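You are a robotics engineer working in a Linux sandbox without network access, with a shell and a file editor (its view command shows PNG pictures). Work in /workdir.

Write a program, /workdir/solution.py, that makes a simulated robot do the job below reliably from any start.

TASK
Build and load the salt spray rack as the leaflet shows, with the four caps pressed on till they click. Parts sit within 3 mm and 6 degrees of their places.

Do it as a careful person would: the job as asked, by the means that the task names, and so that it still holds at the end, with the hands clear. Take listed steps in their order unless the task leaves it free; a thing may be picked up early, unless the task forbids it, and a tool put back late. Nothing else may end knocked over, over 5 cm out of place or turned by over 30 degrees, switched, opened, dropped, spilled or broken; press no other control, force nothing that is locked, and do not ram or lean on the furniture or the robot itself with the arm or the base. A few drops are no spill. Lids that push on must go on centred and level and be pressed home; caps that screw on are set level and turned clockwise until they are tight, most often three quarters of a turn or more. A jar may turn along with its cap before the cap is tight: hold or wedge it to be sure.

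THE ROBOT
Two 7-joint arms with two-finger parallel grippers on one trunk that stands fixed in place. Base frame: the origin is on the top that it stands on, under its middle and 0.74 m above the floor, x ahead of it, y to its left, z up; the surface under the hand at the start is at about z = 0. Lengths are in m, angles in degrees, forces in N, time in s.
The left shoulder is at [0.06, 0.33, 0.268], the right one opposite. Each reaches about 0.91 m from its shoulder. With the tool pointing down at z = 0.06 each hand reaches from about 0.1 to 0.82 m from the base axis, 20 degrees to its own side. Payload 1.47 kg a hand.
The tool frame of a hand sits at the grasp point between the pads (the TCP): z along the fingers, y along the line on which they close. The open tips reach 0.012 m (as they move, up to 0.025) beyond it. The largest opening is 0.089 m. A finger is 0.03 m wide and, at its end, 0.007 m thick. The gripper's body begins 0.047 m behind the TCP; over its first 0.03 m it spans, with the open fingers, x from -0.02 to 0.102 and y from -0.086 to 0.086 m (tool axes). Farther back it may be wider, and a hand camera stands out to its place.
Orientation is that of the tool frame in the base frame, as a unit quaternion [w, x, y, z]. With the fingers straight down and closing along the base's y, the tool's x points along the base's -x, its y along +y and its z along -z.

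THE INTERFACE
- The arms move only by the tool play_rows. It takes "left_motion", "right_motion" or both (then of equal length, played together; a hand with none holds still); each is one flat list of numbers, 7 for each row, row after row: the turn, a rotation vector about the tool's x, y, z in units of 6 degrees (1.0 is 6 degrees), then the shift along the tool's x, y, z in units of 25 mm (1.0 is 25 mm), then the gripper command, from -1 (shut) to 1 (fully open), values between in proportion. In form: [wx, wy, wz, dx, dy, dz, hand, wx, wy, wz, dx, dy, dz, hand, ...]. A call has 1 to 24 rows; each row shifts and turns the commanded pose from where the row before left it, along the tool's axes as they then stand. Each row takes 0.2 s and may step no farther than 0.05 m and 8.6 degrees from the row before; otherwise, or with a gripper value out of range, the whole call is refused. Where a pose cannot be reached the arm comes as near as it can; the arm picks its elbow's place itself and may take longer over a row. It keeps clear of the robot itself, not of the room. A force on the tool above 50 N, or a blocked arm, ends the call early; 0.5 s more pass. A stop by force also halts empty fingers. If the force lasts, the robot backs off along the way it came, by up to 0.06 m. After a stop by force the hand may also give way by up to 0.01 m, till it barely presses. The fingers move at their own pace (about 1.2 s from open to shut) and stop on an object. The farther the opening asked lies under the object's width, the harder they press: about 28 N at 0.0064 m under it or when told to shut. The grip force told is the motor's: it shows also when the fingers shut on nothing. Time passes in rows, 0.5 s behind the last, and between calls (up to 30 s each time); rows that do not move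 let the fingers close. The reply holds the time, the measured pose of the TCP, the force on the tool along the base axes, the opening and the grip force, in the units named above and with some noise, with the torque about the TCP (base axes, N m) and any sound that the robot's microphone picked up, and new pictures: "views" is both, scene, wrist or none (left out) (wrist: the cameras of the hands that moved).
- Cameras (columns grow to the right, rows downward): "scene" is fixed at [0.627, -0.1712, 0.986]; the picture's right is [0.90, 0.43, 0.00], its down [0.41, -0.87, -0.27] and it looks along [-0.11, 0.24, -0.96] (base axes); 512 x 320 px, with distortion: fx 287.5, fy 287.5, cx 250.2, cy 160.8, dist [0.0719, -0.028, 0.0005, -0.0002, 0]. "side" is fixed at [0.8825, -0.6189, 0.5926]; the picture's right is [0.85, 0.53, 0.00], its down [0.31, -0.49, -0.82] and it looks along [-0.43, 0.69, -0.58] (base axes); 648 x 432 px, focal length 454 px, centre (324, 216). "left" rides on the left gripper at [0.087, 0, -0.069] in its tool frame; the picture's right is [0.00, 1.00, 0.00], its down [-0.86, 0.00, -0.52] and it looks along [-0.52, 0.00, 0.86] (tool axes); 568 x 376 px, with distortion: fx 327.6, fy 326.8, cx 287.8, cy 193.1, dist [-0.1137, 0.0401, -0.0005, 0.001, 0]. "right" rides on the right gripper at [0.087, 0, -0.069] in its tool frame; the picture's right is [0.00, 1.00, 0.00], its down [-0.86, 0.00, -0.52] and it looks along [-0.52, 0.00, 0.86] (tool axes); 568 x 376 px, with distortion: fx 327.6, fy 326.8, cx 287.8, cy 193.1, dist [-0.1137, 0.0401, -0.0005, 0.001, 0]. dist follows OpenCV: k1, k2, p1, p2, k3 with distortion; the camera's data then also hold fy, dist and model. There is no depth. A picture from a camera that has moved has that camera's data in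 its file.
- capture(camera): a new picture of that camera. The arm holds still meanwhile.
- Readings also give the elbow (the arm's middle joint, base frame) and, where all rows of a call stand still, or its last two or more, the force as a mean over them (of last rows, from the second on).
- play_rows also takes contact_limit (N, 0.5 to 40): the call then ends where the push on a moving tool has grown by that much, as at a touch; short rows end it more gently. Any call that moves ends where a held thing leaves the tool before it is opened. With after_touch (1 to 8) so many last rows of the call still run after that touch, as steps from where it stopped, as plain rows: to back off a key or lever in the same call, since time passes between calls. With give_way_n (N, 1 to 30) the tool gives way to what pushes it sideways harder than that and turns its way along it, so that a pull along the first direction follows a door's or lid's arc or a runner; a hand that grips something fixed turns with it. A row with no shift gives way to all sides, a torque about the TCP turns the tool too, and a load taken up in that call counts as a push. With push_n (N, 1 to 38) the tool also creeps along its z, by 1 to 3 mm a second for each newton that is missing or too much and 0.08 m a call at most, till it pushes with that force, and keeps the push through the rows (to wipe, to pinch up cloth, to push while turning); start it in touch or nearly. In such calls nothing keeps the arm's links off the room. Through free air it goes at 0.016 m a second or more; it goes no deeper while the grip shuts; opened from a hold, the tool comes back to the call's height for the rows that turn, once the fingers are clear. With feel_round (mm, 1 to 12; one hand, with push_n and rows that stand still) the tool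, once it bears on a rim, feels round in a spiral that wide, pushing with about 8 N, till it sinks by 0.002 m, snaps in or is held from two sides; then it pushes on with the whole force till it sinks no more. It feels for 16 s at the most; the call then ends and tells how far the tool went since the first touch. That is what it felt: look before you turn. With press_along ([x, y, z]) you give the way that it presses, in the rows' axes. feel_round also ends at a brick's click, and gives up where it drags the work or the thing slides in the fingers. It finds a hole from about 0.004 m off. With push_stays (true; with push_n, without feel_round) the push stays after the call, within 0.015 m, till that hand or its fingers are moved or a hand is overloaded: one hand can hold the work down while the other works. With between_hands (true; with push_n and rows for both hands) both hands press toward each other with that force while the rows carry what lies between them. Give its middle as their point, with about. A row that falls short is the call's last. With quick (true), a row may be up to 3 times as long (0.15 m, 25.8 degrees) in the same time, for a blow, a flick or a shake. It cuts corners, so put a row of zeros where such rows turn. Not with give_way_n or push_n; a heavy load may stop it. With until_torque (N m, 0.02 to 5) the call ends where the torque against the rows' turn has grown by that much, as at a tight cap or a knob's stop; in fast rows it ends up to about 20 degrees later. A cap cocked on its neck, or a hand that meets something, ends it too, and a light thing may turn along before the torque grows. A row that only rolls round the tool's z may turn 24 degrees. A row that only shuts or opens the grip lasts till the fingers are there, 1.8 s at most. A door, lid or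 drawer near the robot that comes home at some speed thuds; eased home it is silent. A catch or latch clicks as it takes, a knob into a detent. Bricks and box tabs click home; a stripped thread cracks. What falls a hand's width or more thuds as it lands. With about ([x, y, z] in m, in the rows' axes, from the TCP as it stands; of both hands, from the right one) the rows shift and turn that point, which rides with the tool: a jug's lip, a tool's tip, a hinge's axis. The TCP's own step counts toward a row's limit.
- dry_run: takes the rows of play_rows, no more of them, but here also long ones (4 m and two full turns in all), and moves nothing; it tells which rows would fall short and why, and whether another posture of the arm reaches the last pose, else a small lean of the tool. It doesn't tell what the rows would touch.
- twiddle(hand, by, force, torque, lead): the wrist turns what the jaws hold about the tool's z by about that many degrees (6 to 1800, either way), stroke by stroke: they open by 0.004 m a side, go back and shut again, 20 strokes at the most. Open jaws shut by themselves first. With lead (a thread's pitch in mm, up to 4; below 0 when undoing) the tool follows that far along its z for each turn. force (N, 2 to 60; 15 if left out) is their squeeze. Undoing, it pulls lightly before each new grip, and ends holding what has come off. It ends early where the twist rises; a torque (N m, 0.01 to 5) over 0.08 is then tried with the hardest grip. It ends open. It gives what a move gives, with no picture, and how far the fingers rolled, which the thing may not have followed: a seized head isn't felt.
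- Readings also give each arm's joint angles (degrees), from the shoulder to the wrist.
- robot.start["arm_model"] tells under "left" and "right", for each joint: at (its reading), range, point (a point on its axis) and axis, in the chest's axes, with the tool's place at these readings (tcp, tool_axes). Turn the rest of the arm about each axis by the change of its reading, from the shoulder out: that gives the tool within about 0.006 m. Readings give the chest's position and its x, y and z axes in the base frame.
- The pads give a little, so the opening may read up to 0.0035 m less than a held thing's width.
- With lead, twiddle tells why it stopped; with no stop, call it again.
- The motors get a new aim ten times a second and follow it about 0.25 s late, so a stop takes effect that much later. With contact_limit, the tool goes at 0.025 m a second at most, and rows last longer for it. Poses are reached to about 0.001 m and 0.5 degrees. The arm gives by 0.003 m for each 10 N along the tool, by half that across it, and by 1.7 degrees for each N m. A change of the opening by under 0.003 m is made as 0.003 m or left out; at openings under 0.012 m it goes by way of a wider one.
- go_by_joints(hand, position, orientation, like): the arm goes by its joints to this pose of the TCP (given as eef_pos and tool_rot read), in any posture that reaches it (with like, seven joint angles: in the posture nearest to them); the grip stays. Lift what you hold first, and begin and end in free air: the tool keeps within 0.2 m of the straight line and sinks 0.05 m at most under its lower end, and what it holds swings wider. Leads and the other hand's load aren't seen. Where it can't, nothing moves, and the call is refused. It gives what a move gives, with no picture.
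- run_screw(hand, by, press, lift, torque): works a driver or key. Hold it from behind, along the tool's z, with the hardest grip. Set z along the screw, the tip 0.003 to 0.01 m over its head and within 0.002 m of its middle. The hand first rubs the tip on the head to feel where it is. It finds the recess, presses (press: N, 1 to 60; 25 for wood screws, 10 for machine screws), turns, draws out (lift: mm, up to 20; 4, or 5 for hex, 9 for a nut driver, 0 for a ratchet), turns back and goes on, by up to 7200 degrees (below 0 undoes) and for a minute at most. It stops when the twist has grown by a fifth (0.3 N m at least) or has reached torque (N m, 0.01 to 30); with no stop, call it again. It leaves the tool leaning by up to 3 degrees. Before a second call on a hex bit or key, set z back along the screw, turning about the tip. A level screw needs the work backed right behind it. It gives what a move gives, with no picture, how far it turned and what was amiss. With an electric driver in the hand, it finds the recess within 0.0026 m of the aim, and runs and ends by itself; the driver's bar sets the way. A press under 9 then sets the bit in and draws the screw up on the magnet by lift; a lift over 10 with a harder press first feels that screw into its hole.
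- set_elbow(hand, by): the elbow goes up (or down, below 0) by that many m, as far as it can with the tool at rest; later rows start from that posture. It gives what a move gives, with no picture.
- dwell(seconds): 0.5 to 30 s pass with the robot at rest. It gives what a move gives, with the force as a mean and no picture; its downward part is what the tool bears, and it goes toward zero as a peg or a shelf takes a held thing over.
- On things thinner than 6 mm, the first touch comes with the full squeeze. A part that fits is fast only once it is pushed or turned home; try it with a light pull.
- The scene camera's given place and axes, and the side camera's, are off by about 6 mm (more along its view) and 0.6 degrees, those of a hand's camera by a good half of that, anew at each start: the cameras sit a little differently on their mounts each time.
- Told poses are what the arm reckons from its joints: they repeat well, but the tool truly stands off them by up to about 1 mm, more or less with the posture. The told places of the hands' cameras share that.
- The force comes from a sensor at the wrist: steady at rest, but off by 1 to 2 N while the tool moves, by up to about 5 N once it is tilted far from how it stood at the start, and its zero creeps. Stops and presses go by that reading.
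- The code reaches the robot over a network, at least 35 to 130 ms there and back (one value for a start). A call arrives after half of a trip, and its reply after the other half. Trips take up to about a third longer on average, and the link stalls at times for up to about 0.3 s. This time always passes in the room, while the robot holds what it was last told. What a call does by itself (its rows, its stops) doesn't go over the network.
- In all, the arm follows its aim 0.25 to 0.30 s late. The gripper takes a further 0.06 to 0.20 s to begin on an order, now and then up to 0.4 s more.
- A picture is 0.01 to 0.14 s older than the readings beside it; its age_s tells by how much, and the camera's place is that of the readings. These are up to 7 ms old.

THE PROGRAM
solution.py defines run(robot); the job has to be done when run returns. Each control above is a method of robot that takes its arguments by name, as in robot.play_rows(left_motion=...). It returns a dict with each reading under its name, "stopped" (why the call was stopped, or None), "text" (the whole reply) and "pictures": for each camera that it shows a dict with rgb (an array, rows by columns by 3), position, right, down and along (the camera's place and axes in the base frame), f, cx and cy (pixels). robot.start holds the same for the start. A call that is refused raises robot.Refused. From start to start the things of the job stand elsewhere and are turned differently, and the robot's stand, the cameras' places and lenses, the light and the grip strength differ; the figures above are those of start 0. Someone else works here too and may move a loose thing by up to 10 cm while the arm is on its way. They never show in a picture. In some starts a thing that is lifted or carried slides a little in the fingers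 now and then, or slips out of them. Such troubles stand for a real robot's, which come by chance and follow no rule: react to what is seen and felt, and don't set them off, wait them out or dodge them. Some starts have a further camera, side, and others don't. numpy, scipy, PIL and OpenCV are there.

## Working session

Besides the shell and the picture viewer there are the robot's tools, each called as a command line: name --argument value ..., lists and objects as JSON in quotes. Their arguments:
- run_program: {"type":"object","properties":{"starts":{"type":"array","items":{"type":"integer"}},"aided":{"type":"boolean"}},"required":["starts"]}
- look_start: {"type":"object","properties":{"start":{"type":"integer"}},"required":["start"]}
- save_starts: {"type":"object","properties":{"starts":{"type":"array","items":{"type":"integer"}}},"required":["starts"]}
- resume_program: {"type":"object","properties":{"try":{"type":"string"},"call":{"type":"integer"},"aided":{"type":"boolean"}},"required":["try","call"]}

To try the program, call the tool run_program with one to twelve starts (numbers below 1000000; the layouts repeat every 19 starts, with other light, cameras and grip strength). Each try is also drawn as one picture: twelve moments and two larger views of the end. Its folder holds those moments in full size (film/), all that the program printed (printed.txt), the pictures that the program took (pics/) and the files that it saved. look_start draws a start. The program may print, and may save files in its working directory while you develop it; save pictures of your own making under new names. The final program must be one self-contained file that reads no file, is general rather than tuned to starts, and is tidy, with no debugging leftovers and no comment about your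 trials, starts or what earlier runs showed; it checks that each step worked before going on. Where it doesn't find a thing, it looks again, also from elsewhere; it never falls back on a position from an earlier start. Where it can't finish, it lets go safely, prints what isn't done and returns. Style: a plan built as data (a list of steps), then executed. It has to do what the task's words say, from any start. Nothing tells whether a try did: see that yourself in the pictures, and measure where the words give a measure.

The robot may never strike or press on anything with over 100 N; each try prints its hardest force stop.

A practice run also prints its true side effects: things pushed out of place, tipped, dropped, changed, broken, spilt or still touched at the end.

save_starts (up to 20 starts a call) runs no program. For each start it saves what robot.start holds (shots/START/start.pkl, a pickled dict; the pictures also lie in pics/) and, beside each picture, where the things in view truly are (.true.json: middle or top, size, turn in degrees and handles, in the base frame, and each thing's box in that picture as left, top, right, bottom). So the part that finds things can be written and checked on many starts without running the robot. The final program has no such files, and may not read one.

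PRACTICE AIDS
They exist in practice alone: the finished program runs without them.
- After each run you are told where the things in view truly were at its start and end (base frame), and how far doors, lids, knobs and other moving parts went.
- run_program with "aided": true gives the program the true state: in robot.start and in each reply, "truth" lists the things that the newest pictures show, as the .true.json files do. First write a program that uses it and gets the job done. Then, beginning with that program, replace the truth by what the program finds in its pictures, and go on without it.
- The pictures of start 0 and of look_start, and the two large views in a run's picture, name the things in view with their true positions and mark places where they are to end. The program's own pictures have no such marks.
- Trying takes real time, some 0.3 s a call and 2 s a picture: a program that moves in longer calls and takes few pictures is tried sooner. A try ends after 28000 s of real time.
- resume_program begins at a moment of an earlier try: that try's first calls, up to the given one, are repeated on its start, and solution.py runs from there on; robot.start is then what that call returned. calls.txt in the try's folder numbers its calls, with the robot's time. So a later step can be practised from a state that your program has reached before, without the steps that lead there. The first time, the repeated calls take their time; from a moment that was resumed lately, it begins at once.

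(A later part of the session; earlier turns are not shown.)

```bash
cd /workdir && ls && ls runs | tail -20 && wc -l src/*.py && cat build.sh && cat src/a_geometry.py src/b_parts.py
```

```text
build.sh
dev.py
lg.sh
pics
runs
shots
solution.py
src
start0
tmp
021_start158
021_start161
021_start164
021_start167
022_start152
023_start142
024_start142
025_start172
025_start174
025_start176
025_start178
025_start183
025_start187
026_start190
026_start192
026_start194
026_start198
026_start203
026_start204
027_start198
  148 src/a_geometry.py
  255 src/b_parts.py
  354 src/c_vision.py
  181 src/d_arm.py
  162 src/e_bench.py
  236 src/f_job.py
  448 src/g_build.py
 1784 total
#!/bin/sh
# ./build.sh            dev build into solution.py ;  ./build.sh dev 'PY'  with extra python settings (RESUME, CALL, UNTIL, DROPS)
# ./build.sh final      clean solution.py ;  ./build.sh x  only tmp/sol.py
cd /workdir && cat src/[a-z]_*.py > tmp/sol.py
if [ "$1" = final ]; then cp tmp/sol.py solution.py; elif [ -z "$1" ] || [ "$1" = dev ]; then (cat tmp/sol.py; echo; echo "$2"; cat dev.py) > solution.py; fi
"""Builds and loads the salt spray rack with two arms and their hand cameras.

PLAN lists the leaflet's steps. For each of them the part is found, taken,
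stood upright if need be, put in and checked. Lengths are in m, angles in
degrees, and a pose is a 4 x 4 matrix in the robot's base frame.
"""
from collections import Counter
from contextlib import suppress
from dataclasses import dataclass, field, replace
from functools import lru_cache
from itertools import combinations, compress, groupby, islice, product

import cv2
import numpy as np
from numpy.linalg import inv, norm
from scipy.spatial import cKDTree
from scipy.spatial.distance import cdist
from scipy.spatial.transform import Rotation

# ------------------------------------------------------------------ geometry

X, Y, Z = np.eye(3)


def pose(position=(0, 0, 0), rotation=np.eye(3)):
    result = np.eye(4)
    result[:3, :3], result[:3, 3] = rotation, position
    return result


def shift(x=0.0, y=0.0, z=0.0):
    return pose((x, y, z))


def turn(axis, degrees):
    return pose(rotation=Rotation.from_rotvec(np.radians(degrees) * axis).as_matrix())


def apply(transform, points):
    return points @ transform[:3, :3].T + transform[:3, 3]


def unit(vector):
    return vector / np.maximum(norm(vector, axis=-1, keepdims=True), 1e-12)


def angle(a, b):
    return np.degrees(np.arccos(np.clip(unit(a) @ unit(b), -1, 1)))


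def rotation_vector(transform):
    return Rotation.from_matrix(transform[:3, :3]).as_rotvec()


def nudged(transform, step):
    """The pose moved by a shift and a rotation vector, both in its own axes."""
    return transform @ pose(step[:3], Rotation.from_rotvec(step[3:]).as_matrix())


def difference(a, b):
    """The step that nudges pose a into pose b."""
    relative = inv(a) @ b
    return np.r_[relative[:3, 3], rotation_vector(relative)]


def swing(a, b):
    """The least rotation that brings direction a onto direction b."""
    return turn(unit(np.cross(a, b)), angle(a, b))


def levelled(transform, height):
    """The pose set upright at a height, with its heading kept."""
    return pose((*transform[:2, 3], height), (swing(transform[:3, 2], Z) @ transform)[:3, :3])


def ramp(value, low, high):
    return np.clip((value - low) / (high - low), 0, 1)


class Prism:
    """A convex solid between two heights, with a polygon for its section."""

    def __init__(self, corners, bottom, top):
        self.corners, self.bottom, self.top = np.array(corners, float), bottom, top
        self.vertices = np.array([(*c, z) for z in {bottom, top} for c in self.corners])
        along = unit(np.roll(self.corners, -1, 0) - self.corners)
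        self.normals = np.c_[along[:, 1], -along[:, 0]]
        self.offsets = (self.normals * self.corners).sum(1)

    def distance(self, points):
        """How far points lie outside it; below zero inside."""
        across = (points[:, :2] @ self.normals.T - self.offsets).max(1)
        upright = np.maximum(self.bottom - points[:, 2], points[:, 2] - self.top)
        outside = np.hypot(np.maximum(across, 0), np.maximum(upright, 0))
        return outside + np.minimum(np.maximum(across, upright), 0)

    def probes(self, grow):
        """A few points on each face of the solid, once it is grown or shrunk by that much."""
        middle = np.r_[self.corners.mean(0), (self.bottom + self.top) / 2]
        half = np.maximum(np.ptp(self.vertices, axis=0) / 2 + grow, 0)
        if len(self.corners) == 4:
            faces = [np.roll((side, a, b), axis) for axis in range(3)
                     for side, a, b in product((-1, 1), (-0.6, 0, 0.6), (-0.5, 0.5))]
        else:
            ring = rod(2, 0, 0, sides=8).corners
            faces = [(*c, z) for c in ring for z in (-0.6, 0, 0.6)] + [(*c / 2, z) for c in ring[::2] for z in (-1, 1)]
        return middle + half * faces


def block(x0, x1, y0, y1, bottom, top):
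    return Prism([(x0, y0), (x1, y0), (x1, y1), (x0, y1)], bottom, top)


def slab(width, length, bottom, top):
    return block(-width / 2, width / 2, -length / 2, length / 2, bottom, top)


def rod(diameter, bottom, top, sides=24, at=(0, 0)):
    round_about = np.arange(sides) * 2 * np.pi / sides
    return Prism(diameter / 2 * np.c_[np.cos(round_about), np.sin(round_about)] + at, bottom, top)


def distance(solids, points):
    return np.min([solid.distance(points) for solid in solids], axis=0)


def vertices_of(solids):
    return np.vstack([solid.vertices for solid in solids])


def skin(solids, spacing=0.004):
    """Points strewn evenly over the solids' surface."""
    vertices = vertices_of(solids)
    low, size = vertices.min(0) - 0.001, np.ptp(vertices, axis=0) + 0.002
    points = low + size * (np.arange(40000)[:, None] * (0.819173, 0.671044, 0.549700) % 1)
    on_surface = abs(distance(solids, points)) < 0.001
    area = on_surface.mean() * size.prod() / 0.002
    return points[on_surface][:int(np.clip(area / spacing ** 2, 200, 2500))]


def lattice(area, step, height):
    """Points in rows and columns between two corners."""
    return np.stack(np.meshgrid(*(np.arange(a, b, step) for a, b in zip(*area)), [height]), -1)[:, :, 0]


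def around(point, reach):
    return point[:2] - reach, point[:2] + reach


# ---------------------------------------------------------------------- hand

HAND = [block(-0.022, 0.024, -0.053, 0.053, -0.085, -0.047), block(-0.040, 0.040, -0.053, 0.053, -0.160, -0.085),
        block(-0.058, 0, -0.018, 0.018, -0.122, -0.082), block(0, 0.113, -0.017, 0.017, -0.125, -0.066),
        rod(0.100, -0.300, -0.160, sides=8)]
WIDEST = 0.0888


def finger_reach(opening):
    """How far the finger tips stand beyond the TCP."""
    return np.interp(opening, (0.022, 0.033, 0.045, 0.060, WIDEST), (0.0247, 0.0242, 0.0235, 0.0222, 0.012))


@lru_cache(64)
def fingers(opening):
    """Both fingers with their knuckles, as solids in the tool frame."""
    tip, inner = finger_reach(opening), opening / 2
    spans = [(0.015, inner + 0.008, tip - 0.006, tip), (0.015, inner + 0.016, tip - 0.055, tip - 0.006),
             (0.019, 0.054 + 0.8 * inner, -0.075, tip - 0.055)]
    return [block(-half, half, *sorted((side * inner, side * outer)), low, high)
            for half, outer, low, high in spans for side in (-1, 1)]


@lru_cache(64)
def finger_ends(opening):
    """Points along the edges of the fingers' ends."""
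    return np.vstack([np.linspace(a, b, 16) for solid in fingers(opening)[:4]
                      for a, b in combinations(solid.vertices, 2) if a[2] == b[2] == solid.top])


@dataclass(eq=False)
class Grasp:
    """A hold on a part: "top" can build it in, "foot" leaves the top to the other hand, "spare" only shifts it."""
    role: str
    pose: np.ndarray        # of the tool, in the part's frame
    width: float
    lean: float
    cost: float             # how much less sure it is than a straight, deep and centred hold


def grasps(role, touch, approach, closing, width, period, depths, aside=(0, 0, 0)):
    """The holds around a point, for each turn of the part, lean of the hand and place of that point on the pads."""
    holds, spins = [], [turn(Z, spin) for spin in range(0, 360, period)]
    flips = (0,) if approach[2] else (0, 180)
    for flip, lean, depth, off in product(flips, range(-36, 37, 12), depths, (0, -0.008, 0.008)):
        axes = pose(rotation=np.c_[np.cross(closing, approach), closing, approach]) @ turn(Z, flip)
        on_pad = aside @ axes[:3, :3] + (off, 0, depth - finger_reach(width))
        if abs(on_pad[0]) < 0.012:
            tool = pose(touch) @ axes @ turn(Y, lean) @ pose(on_pad)
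            over_the_top = role == "foot" and tool[2, 2] < -0.1
            cost = abs(lean) / 25 + 0.7 * (depth < depths[0]) + 0.5 * bool(off) + 2 * over_the_top
            use = "spare" if off or abs(lean) > 24 else role
            holds += [Grasp(use, spin @ tool, width, lean, cost) for spin in spins]
    return holds


# --------------------------------------------------------------------- parts

MAT_TOP = 0.010
BASE_MIDDLE = MAT_TOP + 0.012
POST_HOLES = [(x, y) for x in (-0.045, 0.045) for y in (-0.095, 0.095)]
ON_ITS_SIDE = turn(Y, 90)
UPSIDE_DOWN = turn(X, 180)

# Mixes of red, green and blue that are higher inside an outline than outside.
ANY, LIGHT, DARK, STEELY = (0, 0, 0), (0.4, 0.3, 0.3), (-0.4, -0.3, -0.3), (0, 0, 1)
BLUE, NOT_BLUE, ORANGE, YELLOW, GREEN = (-1, 0, 1), (1, 0, -1), (1, -1, 0), (0, 1, -1), (-1, 1, 0)


class Rest:
    """A way to lie or stand: the pose over the support, the range of its turns and what shows of it."""

    def __init__(self, where, period, colour, solids, grid=0.003, looks=None):
        self.pose, self.period, self.colour, self.grid, self.looks = where, period, colour, grid, looks
        self.inside = apply(where, np.vstack([solid.probes(-0.8 * grid) for solid in solids]))
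        beside = np.vstack([solid.probes(1.3 * grid) for solid in solids])
        self.outside = apply(where, beside[distance(solids, beside) > grid / 2])


def tumbles(solids, colour, tilts, pitches=(0,), grid=0.004):
    """The slants at which a fallen thing may lean on others, as rests about its middle."""
    return [Rest(turn(Y, tilt) @ turn(X, pitch), 360, colour, solids, grid) for tilt, pitch in product(tilts, pitches)]


@dataclass(eq=False)
class Kind:
    """A sort of thing, in a frame at its middle whose z is up once it is built in."""
    name: str
    tint: tuple
    solids: list
    rests: list = field(default_factory=list)
    marks: list = field(default_factory=list)      # flat shapes on its top, each with its tint
    grasps: list = field(default_factory=list)
    period: int = 180                              # a turn about z after which it fits again
    depth: float = 0.0                             # how far it sinks from the first touch to its seat
    socket: object = None                          # the kind of what takes it, in the same frame
    tumbles: list = field(default_factory=list)
    least: float = 0.42                            # the lowest score that it gets from close by
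    tries: list = None                             # offsets at which to try it in its socket, instead of feeling round

    def __post_init__(self):
        self.skin = skin(self.solids)
        self.vertices = vertices_of(self.solids)


@dataclass(eq=False)
class Thing:
    kind: Kind
    pose: np.ndarray
    score: float = 0.0
    looks: Kind = None      # what shows of it, if that is more than its own shape
    fallen: bool = False

    @property
    def position(self):
        return self.pose[:3, 3]

    @property
    def axis(self):
        return self.pose[:3, 2]

    @property
    def foot(self):
        return apply(self.pose, self.kind.vertices)[:, 2].min()

    @property
    def top(self):
        return apply(self.pose, self.kind.vertices)[:, 2].max()

    def distance(self, points):
        return distance(self.kind.solids, apply(inv(self.pose), points))

    def overlaps(self, other):
        return other.distance(apply(self.pose, self.kind.skin[:200] * 0.8)).min() < -0.001


def base_kind():
    plate, slot = slab(0.130, 0.240, -0.012, 0.012), slab(0.016, 0.062, 0.012, 0.026)
    marks = [(rod(0.0125, 0.012, 0.012, at=at), DARK) for at in POST_HOLES]
    return Kind("base", ANY, [plate, slot], [Rest(shift(z=0.012), 180, "grey", [plate], 0.008)], marks)


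def leaflet_kind():
    rest = Rest(shift(z=0.132) @ turn(Y, -29.5), 40, "paper", [slab(0.004, 0.420, -0.150, 0)], 0.012)
    return Kind("leaflet", LIGHT, [slab(0.004, 0.420, -0.150, 0.150)], [rest])


def coupon_kind():
    """Its faces mirror what is around, so a standing one is known by its bright top edge and by its holder."""
    solids, edge = [slab(0.003, 0.050, -0.035, 0.035)], slab(0.003, 0.050, 0.035, 0.035)
    rim, slit = slab(0.016, 0.062, -0.021, -0.021), slab(0.0045, 0.052, -0.021, -0.021)
    slot = Kind("slot", LIGHT, [slab(0.016, 0.062, -0.035, -0.021)], marks=[(slit, DARK)])
    in_holder = Kind("coupon in its holder", ANY, [slab(0.003, 0.050, -0.021, 0.035), rim], marks=[(edge, STEELY)])
    rests = [Rest(shift(z=0.035), 180, "streak", [edge], 0.002, in_holder),
             *(Rest(shift(z=0.0015) @ ON_ITS_SIDE, 180, colour, solids, 0.004) for colour in ("grey", "glossy"))]
    holds = [*grasps("top", 0.020 * Z, -Z, X, 0.003, 180, [0.010]),
             *grasps("foot", -0.012 * Z, X, Y, 0.050, 180, [0.009, 0.003]),
             *grasps("spare", 0.012 * Z, X, Y, 0.050, 180, [0.009, 0.003]),
             *grasps("spare", 0 * Z, X, Z, 0.070, 180, [0.003])]
    return Kind("coupon", ANY, solids, rests, [(edge, STEELY)], holds, period=180, depth=0.014, socket=slot,
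                tumbles=tumbles(solids, "grey", (45, 70), (0, 90)),
                tries=[(0, 0.0012 * count) for count in sorted(range(-4, 5), key=abs)])


def post_kind():
    solids = [rod(0.012, -0.048, -0.034), rod(0.022, -0.034, 0.026), rod(0.012, 0.026, 0.048)]
    rests = [Rest(shift(z=0.048), 0, "white", solids), Rest(shift(z=0.011) @ ON_ITS_SIDE, 360, "white", solids)]
    holds = [*grasps("top", 0.015 * Z, -Z, Y, 0.022, 15, [0.010]),
             *grasps("foot", -0.018 * Z, X, Y, 0.022, 15, [0.006, 0.002]),
             *grasps("spare", 0.012 * Z, X, Y, 0.022, 15, [0.006, 0.002]),
             *grasps("spare", 0.043 * Z, X, Y, 0.012, 15, [0.005]),
             *grasps("spare", -0.051 * Z, X, Y, 0.012, 15, [0.005], aside=-0.004 * Z)]
    hole = Kind("hole", DARK, [rod(0.0125, -0.034, -0.034)])
    return Kind("post", ANY, solids, rests, [(rod(0.012, 0.048, 0.048), LIGHT)], holds, period=15, depth=0.014,
                socket=hole, tumbles=tumbles(solids, "white", range(10, 180, 20)))


def rail_kind():
    solids = [slab(0.034, 0.230, -0.005, 0.005)]
    holes = [(rod(size, 0.005, 0.005, at=(0, side * y)), NOT_BLUE)
             for size, y in ((0.013, 0.095), (0.0175, 0.045)) for side in (-1, 1)]
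    rests = [Rest(where, 180, "blue", solids, 0.005)
             for where in (shift(z=0.013), shift(z=0.005), shift(z=0.017) @ ON_ITS_SIDE)]
    holds = [*grasps("top", 0 * Z, -Z, X, 0.034, 180, [0.004, 0.001]),
             *grasps("foot", 0.04 * Y, X, Z, 0.010, 180, [0.008]),
             *(grasp for y in (0.035, 0.07, 0.1) for grasp in grasps("spare", y * Y, -Z, X, 0.034, 180, [0.003]))]
    ends, sizes = [(0, -0.095), (0, 0.095)], [(0.022, -0.065, -0.005), (0.012, -0.005, 0.017)]
    posts = Kind("posts", ANY, [rod(*size, at=at) for at in ends for size in sizes],
                 marks=[(rod(0.012, 0.017, 0.017, at=at), LIGHT) for at in ends])
    return Kind("rail", BLUE, solids, rests, holes, holds, period=180, depth=0.022, socket=posts,
                tumbles=tumbles(solids, "blue", (0, 45, 135), (0, 12, 24), 0.006))


def cap_kind():
    solids = [rod(0.021, -0.0085, 0.0035), rod(0.022, 0.0035, 0.0085)]
    rests = [Rest(shift(z=0.0085), 0, "orange", solids), Rest(shift(z=0.011) @ ON_ITS_SIDE, 180, "orange", solids)]
    holds = [*grasps("top", 0.0055 * Z, -Z, Y, 0.022, 15, [0.0065, 0.003]),
             *grasps("foot", -0.0055 * Z, Z, Y, 0.021, 15, [0.003]),
             *grasps("foot", -0.0055 * Z, X, Y, 0.021, 15, [0.007, 0.004], aside=-0.0115 * Z),
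             *grasps("spare", 0 * Z, X, Y, 0.021, 15, [0.004]),
             *grasps("spare", 0 * Z, X, Z, 0.017, 30, [0.005, -0.001])]
    peg = Kind("peg", NOT_BLUE, [rod(0.012, -0.0085, 0.0035)], marks=[(rod(0.012, 0.0035, 0.0035), LIGHT)])
    return Kind("cap", ORANGE, solids, rests, [], holds, period=15, depth=0.012, socket=peg,
                tumbles=tumbles(solids, "orange", (0, 45, 90), grid=0.003))


def bolt_kind(colour, tint, least):
    """It finds its hole by straight touches, so that the rail is not pushed sideways under its caps."""
    solids = [rod(0.016, -0.030, 0.020), rod(0.0277, 0.020, 0.030, sides=6)]
    rests = [Rest(shift(z=0.030), 60, colour, solids), Rest(shift(z=0.030) @ UPSIDE_DOWN, 60, colour, solids),
             Rest(shift(z=0.0102) @ turn(Y, 85) @ turn(Z, 30), 360, colour, solids)]
    holds = [*grasps("top", 0.025 * Z, -Z, Y, 0.024, 60, [0.007]),
             *grasps("foot", -0.015 * Z, Z, Y, 0.016, 30, [0.010]),
             *grasps("foot", -0.007 * Z, X, Y, 0.016, 15, [0.005, 0.003]),
             *grasps("spare", 0 * Z, X, Z, 0.060, 30, [0.004, -0.002])]
    hole = Kind("hole", NOT_BLUE, [rod(0.0175, 0.020, 0.020)])
    return Kind(colour + " bolt", tint, solids, rests, [], holds, period=60, depth=0.050, socket=hole,
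                tumbles=tumbles(solids, colour, range(10, 180, 20)), least=least,
                tries=[(0, 0), *rod(0.0026, 0, 0, sides=6).corners, *rod(0.005, 0, 0, sides=12).corners])


BASE, LEAFLET = base_kind(), leaflet_kind()
COUPON, POST, RAIL, CAP = coupon_kind(), post_kind(), rail_kind(), cap_kind()
BLACK_BOLT, YELLOW_BOLT = bolt_kind("black", DARK, 0.42), bolt_kind("yellow", YELLOW, 0.25)
PARTS = RAIL, POST, YELLOW_BOLT, BLACK_BOLT, CAP, COUPON
MAT = Kind("board", GREEN, [slab(0.290, 0.720, 0, MAT_TOP)])


# ---------------------------------------------------------------------- plan

@dataclass(frozen=True)
class Step:
    """A part and the place of its middle, measured from the middle of the base's top."""
    text: str
    kind: Kind
    place: tuple


def where_on_rack(x, y):
    return f"{'near' if x < 0 else 'far'} {'right' if y < 0 else 'left'}"


PLAN = [
    Step("coupon into the slot", COUPON, (0, 0, 0.035)),
    *(Step(f"{where_on_rack(x, y)} post into the base", POST, (x, y, 0.034)) for x, y in POST_HOLES),
    Step("near rail onto its posts", RAIL, (-0.045, 0, 0.065)),
    Step("far rail onto its posts", RAIL, (0.045, 0, 0.065)),
    *(Step(f"{where_on_rack(x, y)} cap pressed on", CAP, (x, y, 0.0785)) for x, y in POST_HOLES),
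    Step("black bolt into the near rail", BLACK_BOLT, (-0.045, -0.045, 0.050)),
    Step("yellow bolt into the near rail", YELLOW_BOLT, (-0.045, 0.045, 0.050)),
    Step("yellow bolt into the far rail", YELLOW_BOLT, (0.045, -0.045, 0.050)),
    Step("black bolt into the far rail", BLACK_BOLT, (0.045, 0.045, 0.050)),
]
```

```bash
cd /workdir && cat src/c_vision.py
```

```text
# -------------------------------------------------------------------- vision

def camera_pose(picture):
    return pose(picture["position"], np.array([picture[axis] for axis in ("right", "down", "along")]).T)


class Camera:
    """What is known about a hand camera beyond what the robot tells."""

    def __init__(self):
        self.error = np.zeros(6)
        self.gains = np.ones(3, np.float32)


class View:
    """One picture of a hand camera."""

    def __init__(self, picture, camera, mount, opening):
        self.camera, self.lens = camera, picture
        self.told = camera_pose(picture)
        self.tool = self.told @ inv(mount)
        self.raw = cv2.GaussianBlur(np.asarray(picture["rgb"], np.float32), (0, 0), 0.7)
        self.say = 1 - 0.85 * ramp(self.raw.max(2), 243, 251)      # glare tells little about a colour
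        self.update()
        self.cover = np.ones(self.raw.shape[:2], np.float32)
        self.cover[3:-3, 3:-3] = -1
        for solid in fingers(opening):
            self.paint(apply(self.tool, solid.vertices), 1)
        self.bare = self.cover.copy()

    def update(self):
        self.place()
        self.rgb = self.raw * self.camera.gains
        self.maps = {}

    def place(self):
        self.pose = nudged(self.told, self.camera.error)
        self.inverse = inv(self.pose)

    def flatten(self, points):
        """Points as tangents off the camera's axis, with their depths."""
        local = apply(self.inverse.astype(points.dtype), points)
        depth = np.maximum(local[..., 2], 0.005)
        return local[..., :2] / depth[..., None], depth

    def pixels(self, flat):
        k1, k2, p1, p2, _ = map(float, self.lens["dist"])
        x, y = flat[..., 0], flat[..., 1]
        r2 = np.minimum(x * x + y * y, 2)
        radial = 1 + (k1 + k2 * r2) * r2
        u = x * radial + 2 * p1 * x * y + p2 * (r2 + 2 * x * x)
        v = y * radial + 2 * p2 * x * y + p1 * (r2 + 2 * y * y)
        return np.stack([self.lens["f"] * u + self.lens["cx"], self.lens["fy"] * v + self.lens["cy"]], -1)

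    def project(self, points):
        return self.pixels(self.flatten(points)[0])

    def paint(self, corners, height, filled=True):
        """Notes that all below that height is hidden where the picture shows this solid, or just its rim."""
        if len(corners) <= 8:
            corners = np.vstack([np.linspace(a, b, 8) for a, b in combinations(corners, 2)])
        hull = cv2.convexHull(np.int32(np.clip(self.project(corners), -2000, 2000)))
        cv2.polylines(self.cover, [hull], True, height, 5)
        if filled:
            cv2.fillConvexPoly(self.cover, hull, height)

    def allow_for(self, things):
        """From now on, leaves out what these things may hide, and the base's rim, which could pass for a part's."""
        solids = [apply(thing.pose, solid.vertices) for thing in things for solid in thing.kind.solids]
        self.cover = np.full_like(self.bare, -1)
        for corners in sorted(solids, key=lambda corners: corners[:, 2].max()):
            self.paint(corners, corners[:, 2].max() - 0.002)
        for base in (thing for thing in things if thing.kind is BASE):
            plate = apply(base.pose, BASE.solids[0].vertices)
            self.paint(plate[plate[:, 2] > base.position[2]], plate[:, 2].max() + 0.006, filled=False)
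        self.cover = np.maximum(self.cover, self.bare)

    def lookup(self, image, pixels):
        column = np.clip(pixels[..., 0] + 0.5, 0, image.shape[1] - 1).astype(int)
        row = np.clip(pixels[..., 1] + 0.5, 0, image.shape[0] - 1).astype(int)
        return image[row, column]

    def sees(self, points):
        return self.lookup(self.cover, self.project(points)) < points[..., 2]

    def likeness(self, colour):
        """For each pixel, from 0 to 1, how well it has that colour."""
        if colour not in self.maps:
            self.maps = {colour: colour_map(self.rgb, colour)}
        return self.maps[colour]


def colour_map(rgb, colour):
    red, green, blue = cv2.split(rgb)
    level = np.maximum(np.maximum(red, green), blue) + 10
    redness, yellowness = (red - green) / level, (green - blue) / level
    neutral = ramp(redness, -0.07, -0.03) * ramp(redness, 0.15, 0.10) * ramp(yellowness, -0.14, -0.08)

    def ivory():
        return neutral * ramp(level, 90, 120) * (0.4 + 0.6 * ramp(yellowness + level / 5000, 0.04, 0.06))

    def grey():
        return ramp(abs(redness + yellowness), 0.16, 0.11) * ramp(yellowness - redness, 0.13, 0.08)

    def glossy():
        plain = grey() * (level > 70) * (level < 215)
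        usual = (cv2.blur(level * plain, (151, 151)) + 1) / (cv2.blur(plain, (151, 151)) + 0.01)
        return grey() * ramp(level / usual, 1.1, 1.25)

    def paper():
        return cv2.morphologyEx(cv2.medianBlur(ramp(ivory(), 0.5, 0.8), 5), cv2.MORPH_CLOSE, np.ones((41, 41)))

    return {
        "blue": lambda: ramp(redness + yellowness, -0.14, -0.26),
        "orange": lambda: ramp(redness, 0.24, 0.32),
        "yellow": lambda: ramp(yellowness - 0.6 * np.maximum(redness, 0), 0.13, 0.20),
        "green": lambda: ramp(redness, -0.03, -0.06) * ramp(yellowness, 0.02, 0.05) * ramp(yellowness, 0.2, 0.16),
        "white": lambda: np.maximum(ivory(), ramp(rgb.min(2), 215, 235)),
        "black": lambda: np.maximum(neutral * ramp(level, 130, 90), ramp(level, 60, 45)),
        "streak": lambda: ramp(cv2.morphologyEx(blue, cv2.MORPH_TOPHAT, np.ones((11, 11))), 8, 26),
        "grey": grey, "glossy": glossy, "paper": paper}[colour]()


def agreement(colour, views, points, unseen=0.3):
    """How well, from 0 to 1, the views agree that a point has that colour."""
    points = np.float32(points)
    voters = np.full(points.shape[:-1], 0.6, np.float32)
    votes = voters * unseen
    for view in views:
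        pixels = view.project(points)
        say = view.lookup(view.cover, pixels) < points[..., 2]
        if colour != "white":
            say = say * view.lookup(view.say, pixels)
        votes += say * view.lookup(view.likeness(colour), pixels)
        voters += say
    return votes / voters


def guesses(rest, views, spots):
    """Poses, each with a rough score, in which a thing may rest this way on one of the spots."""
    middle = rest.inside.mean(0)
    size = norm((rest.inside - middle)[:, :2], axis=1).max()
    ring = rod(2 * size + 0.015, *[rest.inside[:, 2].max()] * 2, sides=8).vertices
    here = agreement(rest.colour, views, spots + middle)
    spots, here = spots[here > 0.42], here[here > 0.42]
    contrast = here - agreement(rest.colour, views, spots[:, None] + ring).mean(1)
    spots = spots[np.argsort(-contrast)[:min((contrast > 0.15).sum(), 1500)]]
    for yaw in np.arange(-rest.period / 2, rest.period / 2 + 0.1, np.clip(np.degrees(1.5 * rest.grid / size), 4, 15)):
        turned = turn(Z, yaw)
        likely = spots[agreement(rest.colour, views, spots[:, None] + apply(turned, rest.inside[::7])).mean(1) > 0.42]
        inside, outside = (agreement(rest.colour, views, likely[:, None] + apply(turned, probes)).mean(1)
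                           for probes in (rest.inside, rest.outside))
        for score, spot in zip(inside - outside, likely):
            if score > 0.12:
                yield score, pose(spot) @ turned @ rest.pose


def search(kind, all_rests, views, ground, count):
    """The likeliest sites of such things, each with the best guesses for the ways to rest there."""
    for _, rests in groupby(all_rests, lambda rest: rest.colour):
        ranked = sorted(((score, where, rest) for rest in rests
                         for score, where in guesses(rest, views, ground(rest.grid))), key=lambda guess: -guess[0])
        for _ in range(count):
            if not ranked:
                break
            best, first, rest = ranked[0]
            skins = np.vstack([apply(guess[1], kind.skin[:12]) for guess in ranked])
            same = Thing(kind, first).distance(skins).reshape(-1, 12).mean(1) < 2.5 * rest.grid
            ways = {}
            for score, where, rest in compress(ranked, same):
                if score > 0.7 * best and len(ways) < 8:
                    way = rest, round(where[2, 3], 3), round(angle(where[:3, 2], first[:3, 2]) / 60)
                    ways.setdefault(way, (rest, where))
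            yield list(ways.values())
            ranked = list(compress(ranked, ~same))


def outline(thing, view, marks=True):
    """Points in sight on a thing's outline and around its marks, with their outward normals and tints."""
    kind, focal = thing.looks or thing.kind, view.lens["f"]
    facing = (view.pose[:3, 3] - thing.position) @ thing.axis > 0
    shapes = [(solid, kind.tint) for solid in kind.solids] + (kind.marks if marks and facing else [])
    hulls, loops, result = [], [], []
    for solid, _ in shapes:
        vertices = apply(thing.pose, solid.vertices)
        flat = view.flatten(vertices)[0] * focal
        order = cv2.convexHull(np.float32(flat), returnPoints=False).ravel()
        after = np.roll(order, -1)
        lengths = norm(flat[after] - flat[order], axis=1)
        normals = unit(flat[after] - flat[order])[:, ::-1] * (1, -1)
        ends = np.cumsum(lengths)
        count = int(np.clip(ends[-1] / 2.5, 12, 100))
        stations = (np.arange(count) + 0.5) * ends[-1] / count
        side = np.searchsorted(ends, stations)
        share = ((ends[side] - stations) / lengths[side])[:, None]
        hulls.append((normals, (normals * flat[order]).sum(1)))
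        loops.append((vertices[order[side]] * share + vertices[after[side]] * (1 - share), normals[side]))
    for index, (points, normals) in enumerate(loops):
        keep = view.sees(points)
        if index < len(kind.solids):
            flat = view.flatten(points)[0] * focal
            for sides, offsets in hulls[:index] + hulls[index + 1:]:
                keep &= (flat @ sides.T - offsets).max(1) > 1
        result.append((points[keep], normals[keep], np.tile(shapes[index][1], (keep.sum(), 1))))
    return [np.vstack(column) for column in zip(*result)]


def find_edges(thing, view, reach):
    """For the outline's points: how many pixels outward the picture has the edge, and how clear that is."""
    points, normals, tints = outline(thing, view)
    if not len(points):
        return points, normals, np.zeros(0), np.zeros(0)
    steps = np.arange(-reach - 1, reach + 1.01, 0.5)
    across = view.flatten(points)[0][:, None] + normals[:, None] * steps[:, None] / view.lens["f"]
    profile = cv2.remap(view.rgb, np.float32(view.pixels(across)), None, cv2.INTER_CUBIC)
    slope = profile[:, :-2] - profile[:, 2:]
    strength = np.where(tints.any(1)[:, None], (slope * tints[:, None]).sum(2), norm(slope, axis=2) / np.sqrt(3))
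    steps, rows = steps[2:-2], np.arange(len(points))
    before, here, after = strength[:, :-2], strength[:, 1:-1], strength[:, 2:]
    peaks = here * (here >= before) * (here > after) * np.exp(-(steps / reach) ** 2)
    best = peaks.argmax(1)
    before, here, after = before[rows, best], here[rows, best], after[rows, best]
    offsets = steps[best] + 0.25 * (after - before) / np.maximum(2 * here - before - after, 1e-6)
    clarity = ramp(here, 2, 8) * (peaks[rows, best] > 0)
    return points, normals, np.where(clarity > 0, offsets, 0), clarity


def sensitivity(frame, points, gradient):
    """How the offsets change as the points are carried along by a nudge of a frame."""
    return np.c_[gradient @ frame[:3, :3], np.cross(points - frame[:3, 3], gradient) @ frame[:3, :3]]


def stiffness(thing, slack, frame=np.eye(4)):
    """The weight of a thing's former pose, from its slack in mm and degrees along a frame's axes."""
    into = np.kron(np.eye(2), frame[:3, :3].T @ thing.pose[:3, :3])
    return into.T @ np.diag((np.array(slack) * np.repeat((0.001, np.pi / 180), 3)) ** -2.0) @ into


def fit(things, views, slacks, reaches=(5, 4, 3, 2, 2, 2), frame=np.eye(4), camera=None):
    """Draws the things' outlines onto the edges in the views; with a camera, also finds how that sits."""
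    former = [(thing.pose, stiffness(thing, slack, frame)) for thing, slack in zip(things, np.reshape(slacks, (-1, 6)))]
    size = 6 * len(things) + 6
    for reach in reaches:
        matrix, pull = np.zeros((size, size)), np.zeros(size)
        matrix[-6:, -6:] = np.diag(np.repeat((0.004, 0.008), 3) ** -2.0)
        if camera:
            pull[-6:] = -matrix[-6:, -6:] @ camera.error
        for index, (thing, (start, weight)) in enumerate(zip(things, former)):
            own = slice(6 * index, 6 * index + 6)
            matrix[own, own] += weight
            pull[own] -= weight @ difference(start, thing.pose)
            matched = total = 0
            for view in views:
                points, normals, offsets, clarity = find_edges(thing, view, reach)
                flat, depth = view.flatten(points)
                gradient = np.c_[normals, -(normals * flat).sum(1)] @ view.pose[:3, :3].T
                gradient *= view.lens["f"] / depth[:, None]
                rows = np.zeros((len(points), size))
                rows[:, own] = sensitivity(thing.pose, points, gradient)
                if view.camera is camera:
                    rows[:, -6:] = -sensitivity(view.pose, points, gradient)
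                trust = 0.5 * clarity / (1 + (offsets / (0.4 * reach)) ** 2)
                matrix += rows.T @ (rows * trust[:, None])
                pull += rows.T @ (trust * offsets)
                matched += (clarity * (abs(offsets) < 1.2)).sum()
                total += len(points)
            thing.score = matched / max(total, 20)
        step = np.linalg.solve(matrix, pull).reshape(-1, 6)
        for thing, own in zip(things, step):
            thing.pose = nudged(thing.pose, own)
        if camera:
            camera.error += step[-1]
            for view in views:
                view.place()


def spill(thing, colour, views):
    """How much of what lies just outside a thing's outline has that colour too."""
    samples = [0]
    for view in views:
        points, normals, _ = outline(thing, view, marks=False)
        beyond = view.pixels(view.flatten(points)[0] + 4 * normals / view.lens["f"])
        samples += list(view.lookup(view.likeness(colour), beyond))
    return np.mean(samples)


RESTING = (5, 5, 1, 0.5, 0.5, 15)
LOOSE = (5, 5, 5, 10, 10, 15)


def settle(kind, rest, where, views, slack):
    """A guess drawn onto the pictures, scored by its edges and by its colour."""
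    thing = Thing(kind, where, looks=rest.looks)
    views = [view for view in views if view.sees(apply(where, kind.skin[:50])).any()]
    fit([thing], views, slack, np.linspace(2000 * rest.grid, 2, 7))
    inside = agreement(rest.colour, views, apply(thing.pose @ inv(rest.pose), rest.inside)).mean()
    thing.score *= ramp(inside - spill(thing, rest.colour, views), 0.1, 0.5) * (1 if len(views) > 1 else 0.5)
    return thing


def detect(kind, rests, views, ground, count, slack=RESTING):
    """All that looks like this kind of thing in these rests on some ground."""
    for ways in search(kind, rests, views, ground, count):
        fits = [(settle(kind, rest, where, views, slack), rest) for rest, where in ways]
        thing, rest = max(fits, key=lambda pair: pair[0].score)
        leaning = settle(kind, rest, thing.pose, views, LOOSE)
        yield leaning if leaning.score > thing.score + 0.1 else thing


def slid(thing, views):
    """The best fit of a thing within a few mm along its length, where a single fit may catch on a wrong end."""
    lengthwise = np.eye(3)[np.ptp(thing.kind.vertices, axis=0).argmax() if abs(thing.axis[2]) < 0.5 else 1]
    tries = [replace(thing, pose=thing.pose @ pose(by * lengthwise)) for by in (0, -0.003, 0.003, -0.006, 0.006)]
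    for seen in tries:
        fit([seen], views, RESTING, (4, 3, 2, 2))
    best = max(tries, key=lambda seen: seen.score)
    return replace(best, score=thing.score) if best.score > tries[0].score + 0.02 else thing


def mouth_cue(cap, view):
    """Above zero if a view shows a cap's dark mouth at its -z end or a closed face at the other, else below."""
    sight = unit(view.pose[:3, 3] - cap.position) @ cap.axis
    end = 0.0085 * np.sign(sight)
    middle, rim = (apply(cap.pose, rod(size, end, end, sides=12).vertices) for size in (0.005, 0.017))
    dark, bright = (np.median(view.lookup(view.rgb[..., 0], view.project(ring))) for ring in (middle, rim))
    weight = ramp(abs(sight), 0.35, 0.9) * view.sees(middle).all()
    return weight * np.sign(sight) * np.clip(dark / bright - 0.85, -0.15, 0.15)


def groove_cue(cap, view):
    """Above zero if a view shows the groove around a cap toward its +z end, below zero if toward the other."""
    ring = rod(0.021, 0, 0).vertices
    ring = ring[unit(ring) @ unit(apply(inv(cap.pose), view.pose[:3, 3])) > 0.45]
    ring = ring[view.sees(apply(cap.pose, ring))]
    if len(ring) < 3:
        return 0
    side = apply(cap.pose, ring + np.linspace(-0.006, 0.006, 25)[:, None, None] * Z)
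    profile = cv2.remap(view.rgb[..., 0], np.float32(view.project(side)), None, cv2.INTER_CUBIC).mean(1)
    dips = 1 - profile[4:-4] / np.minimum(profile[:-8], profile[8:])
    return max(dips[-6:].max(), 0) - max(dips[:6].max(), 0)


def righted(cap, views):
    """A cap's best fit, with its closed end at +z: by its outline alone, it may stand or lie in several ways."""
    def verdict(seen):
        return np.mean([mouth_cue(seen, view) + groove_cue(seen, view) for view in views])

    ways = [np.eye(4)] + [turn(Z, yaw) @ ON_ITS_SIDE for yaw in range(0, 180, 30)]
    tries = [Thing(CAP, cap.pose)] + [Thing(CAP, pose(cap.position) @ way) for way in ways]
    for seen in tries:
        fit([seen], views, (2, 2, 2, 3, 3, 15))
    best = max(tries, key=lambda seen: seen.score + 2 * abs(verdict(seen)) + 0.05 * (seen is tries[0]))
    return replace(best, pose=best.pose @ turn(X, 180 * (verdict(best) < 0)))
```

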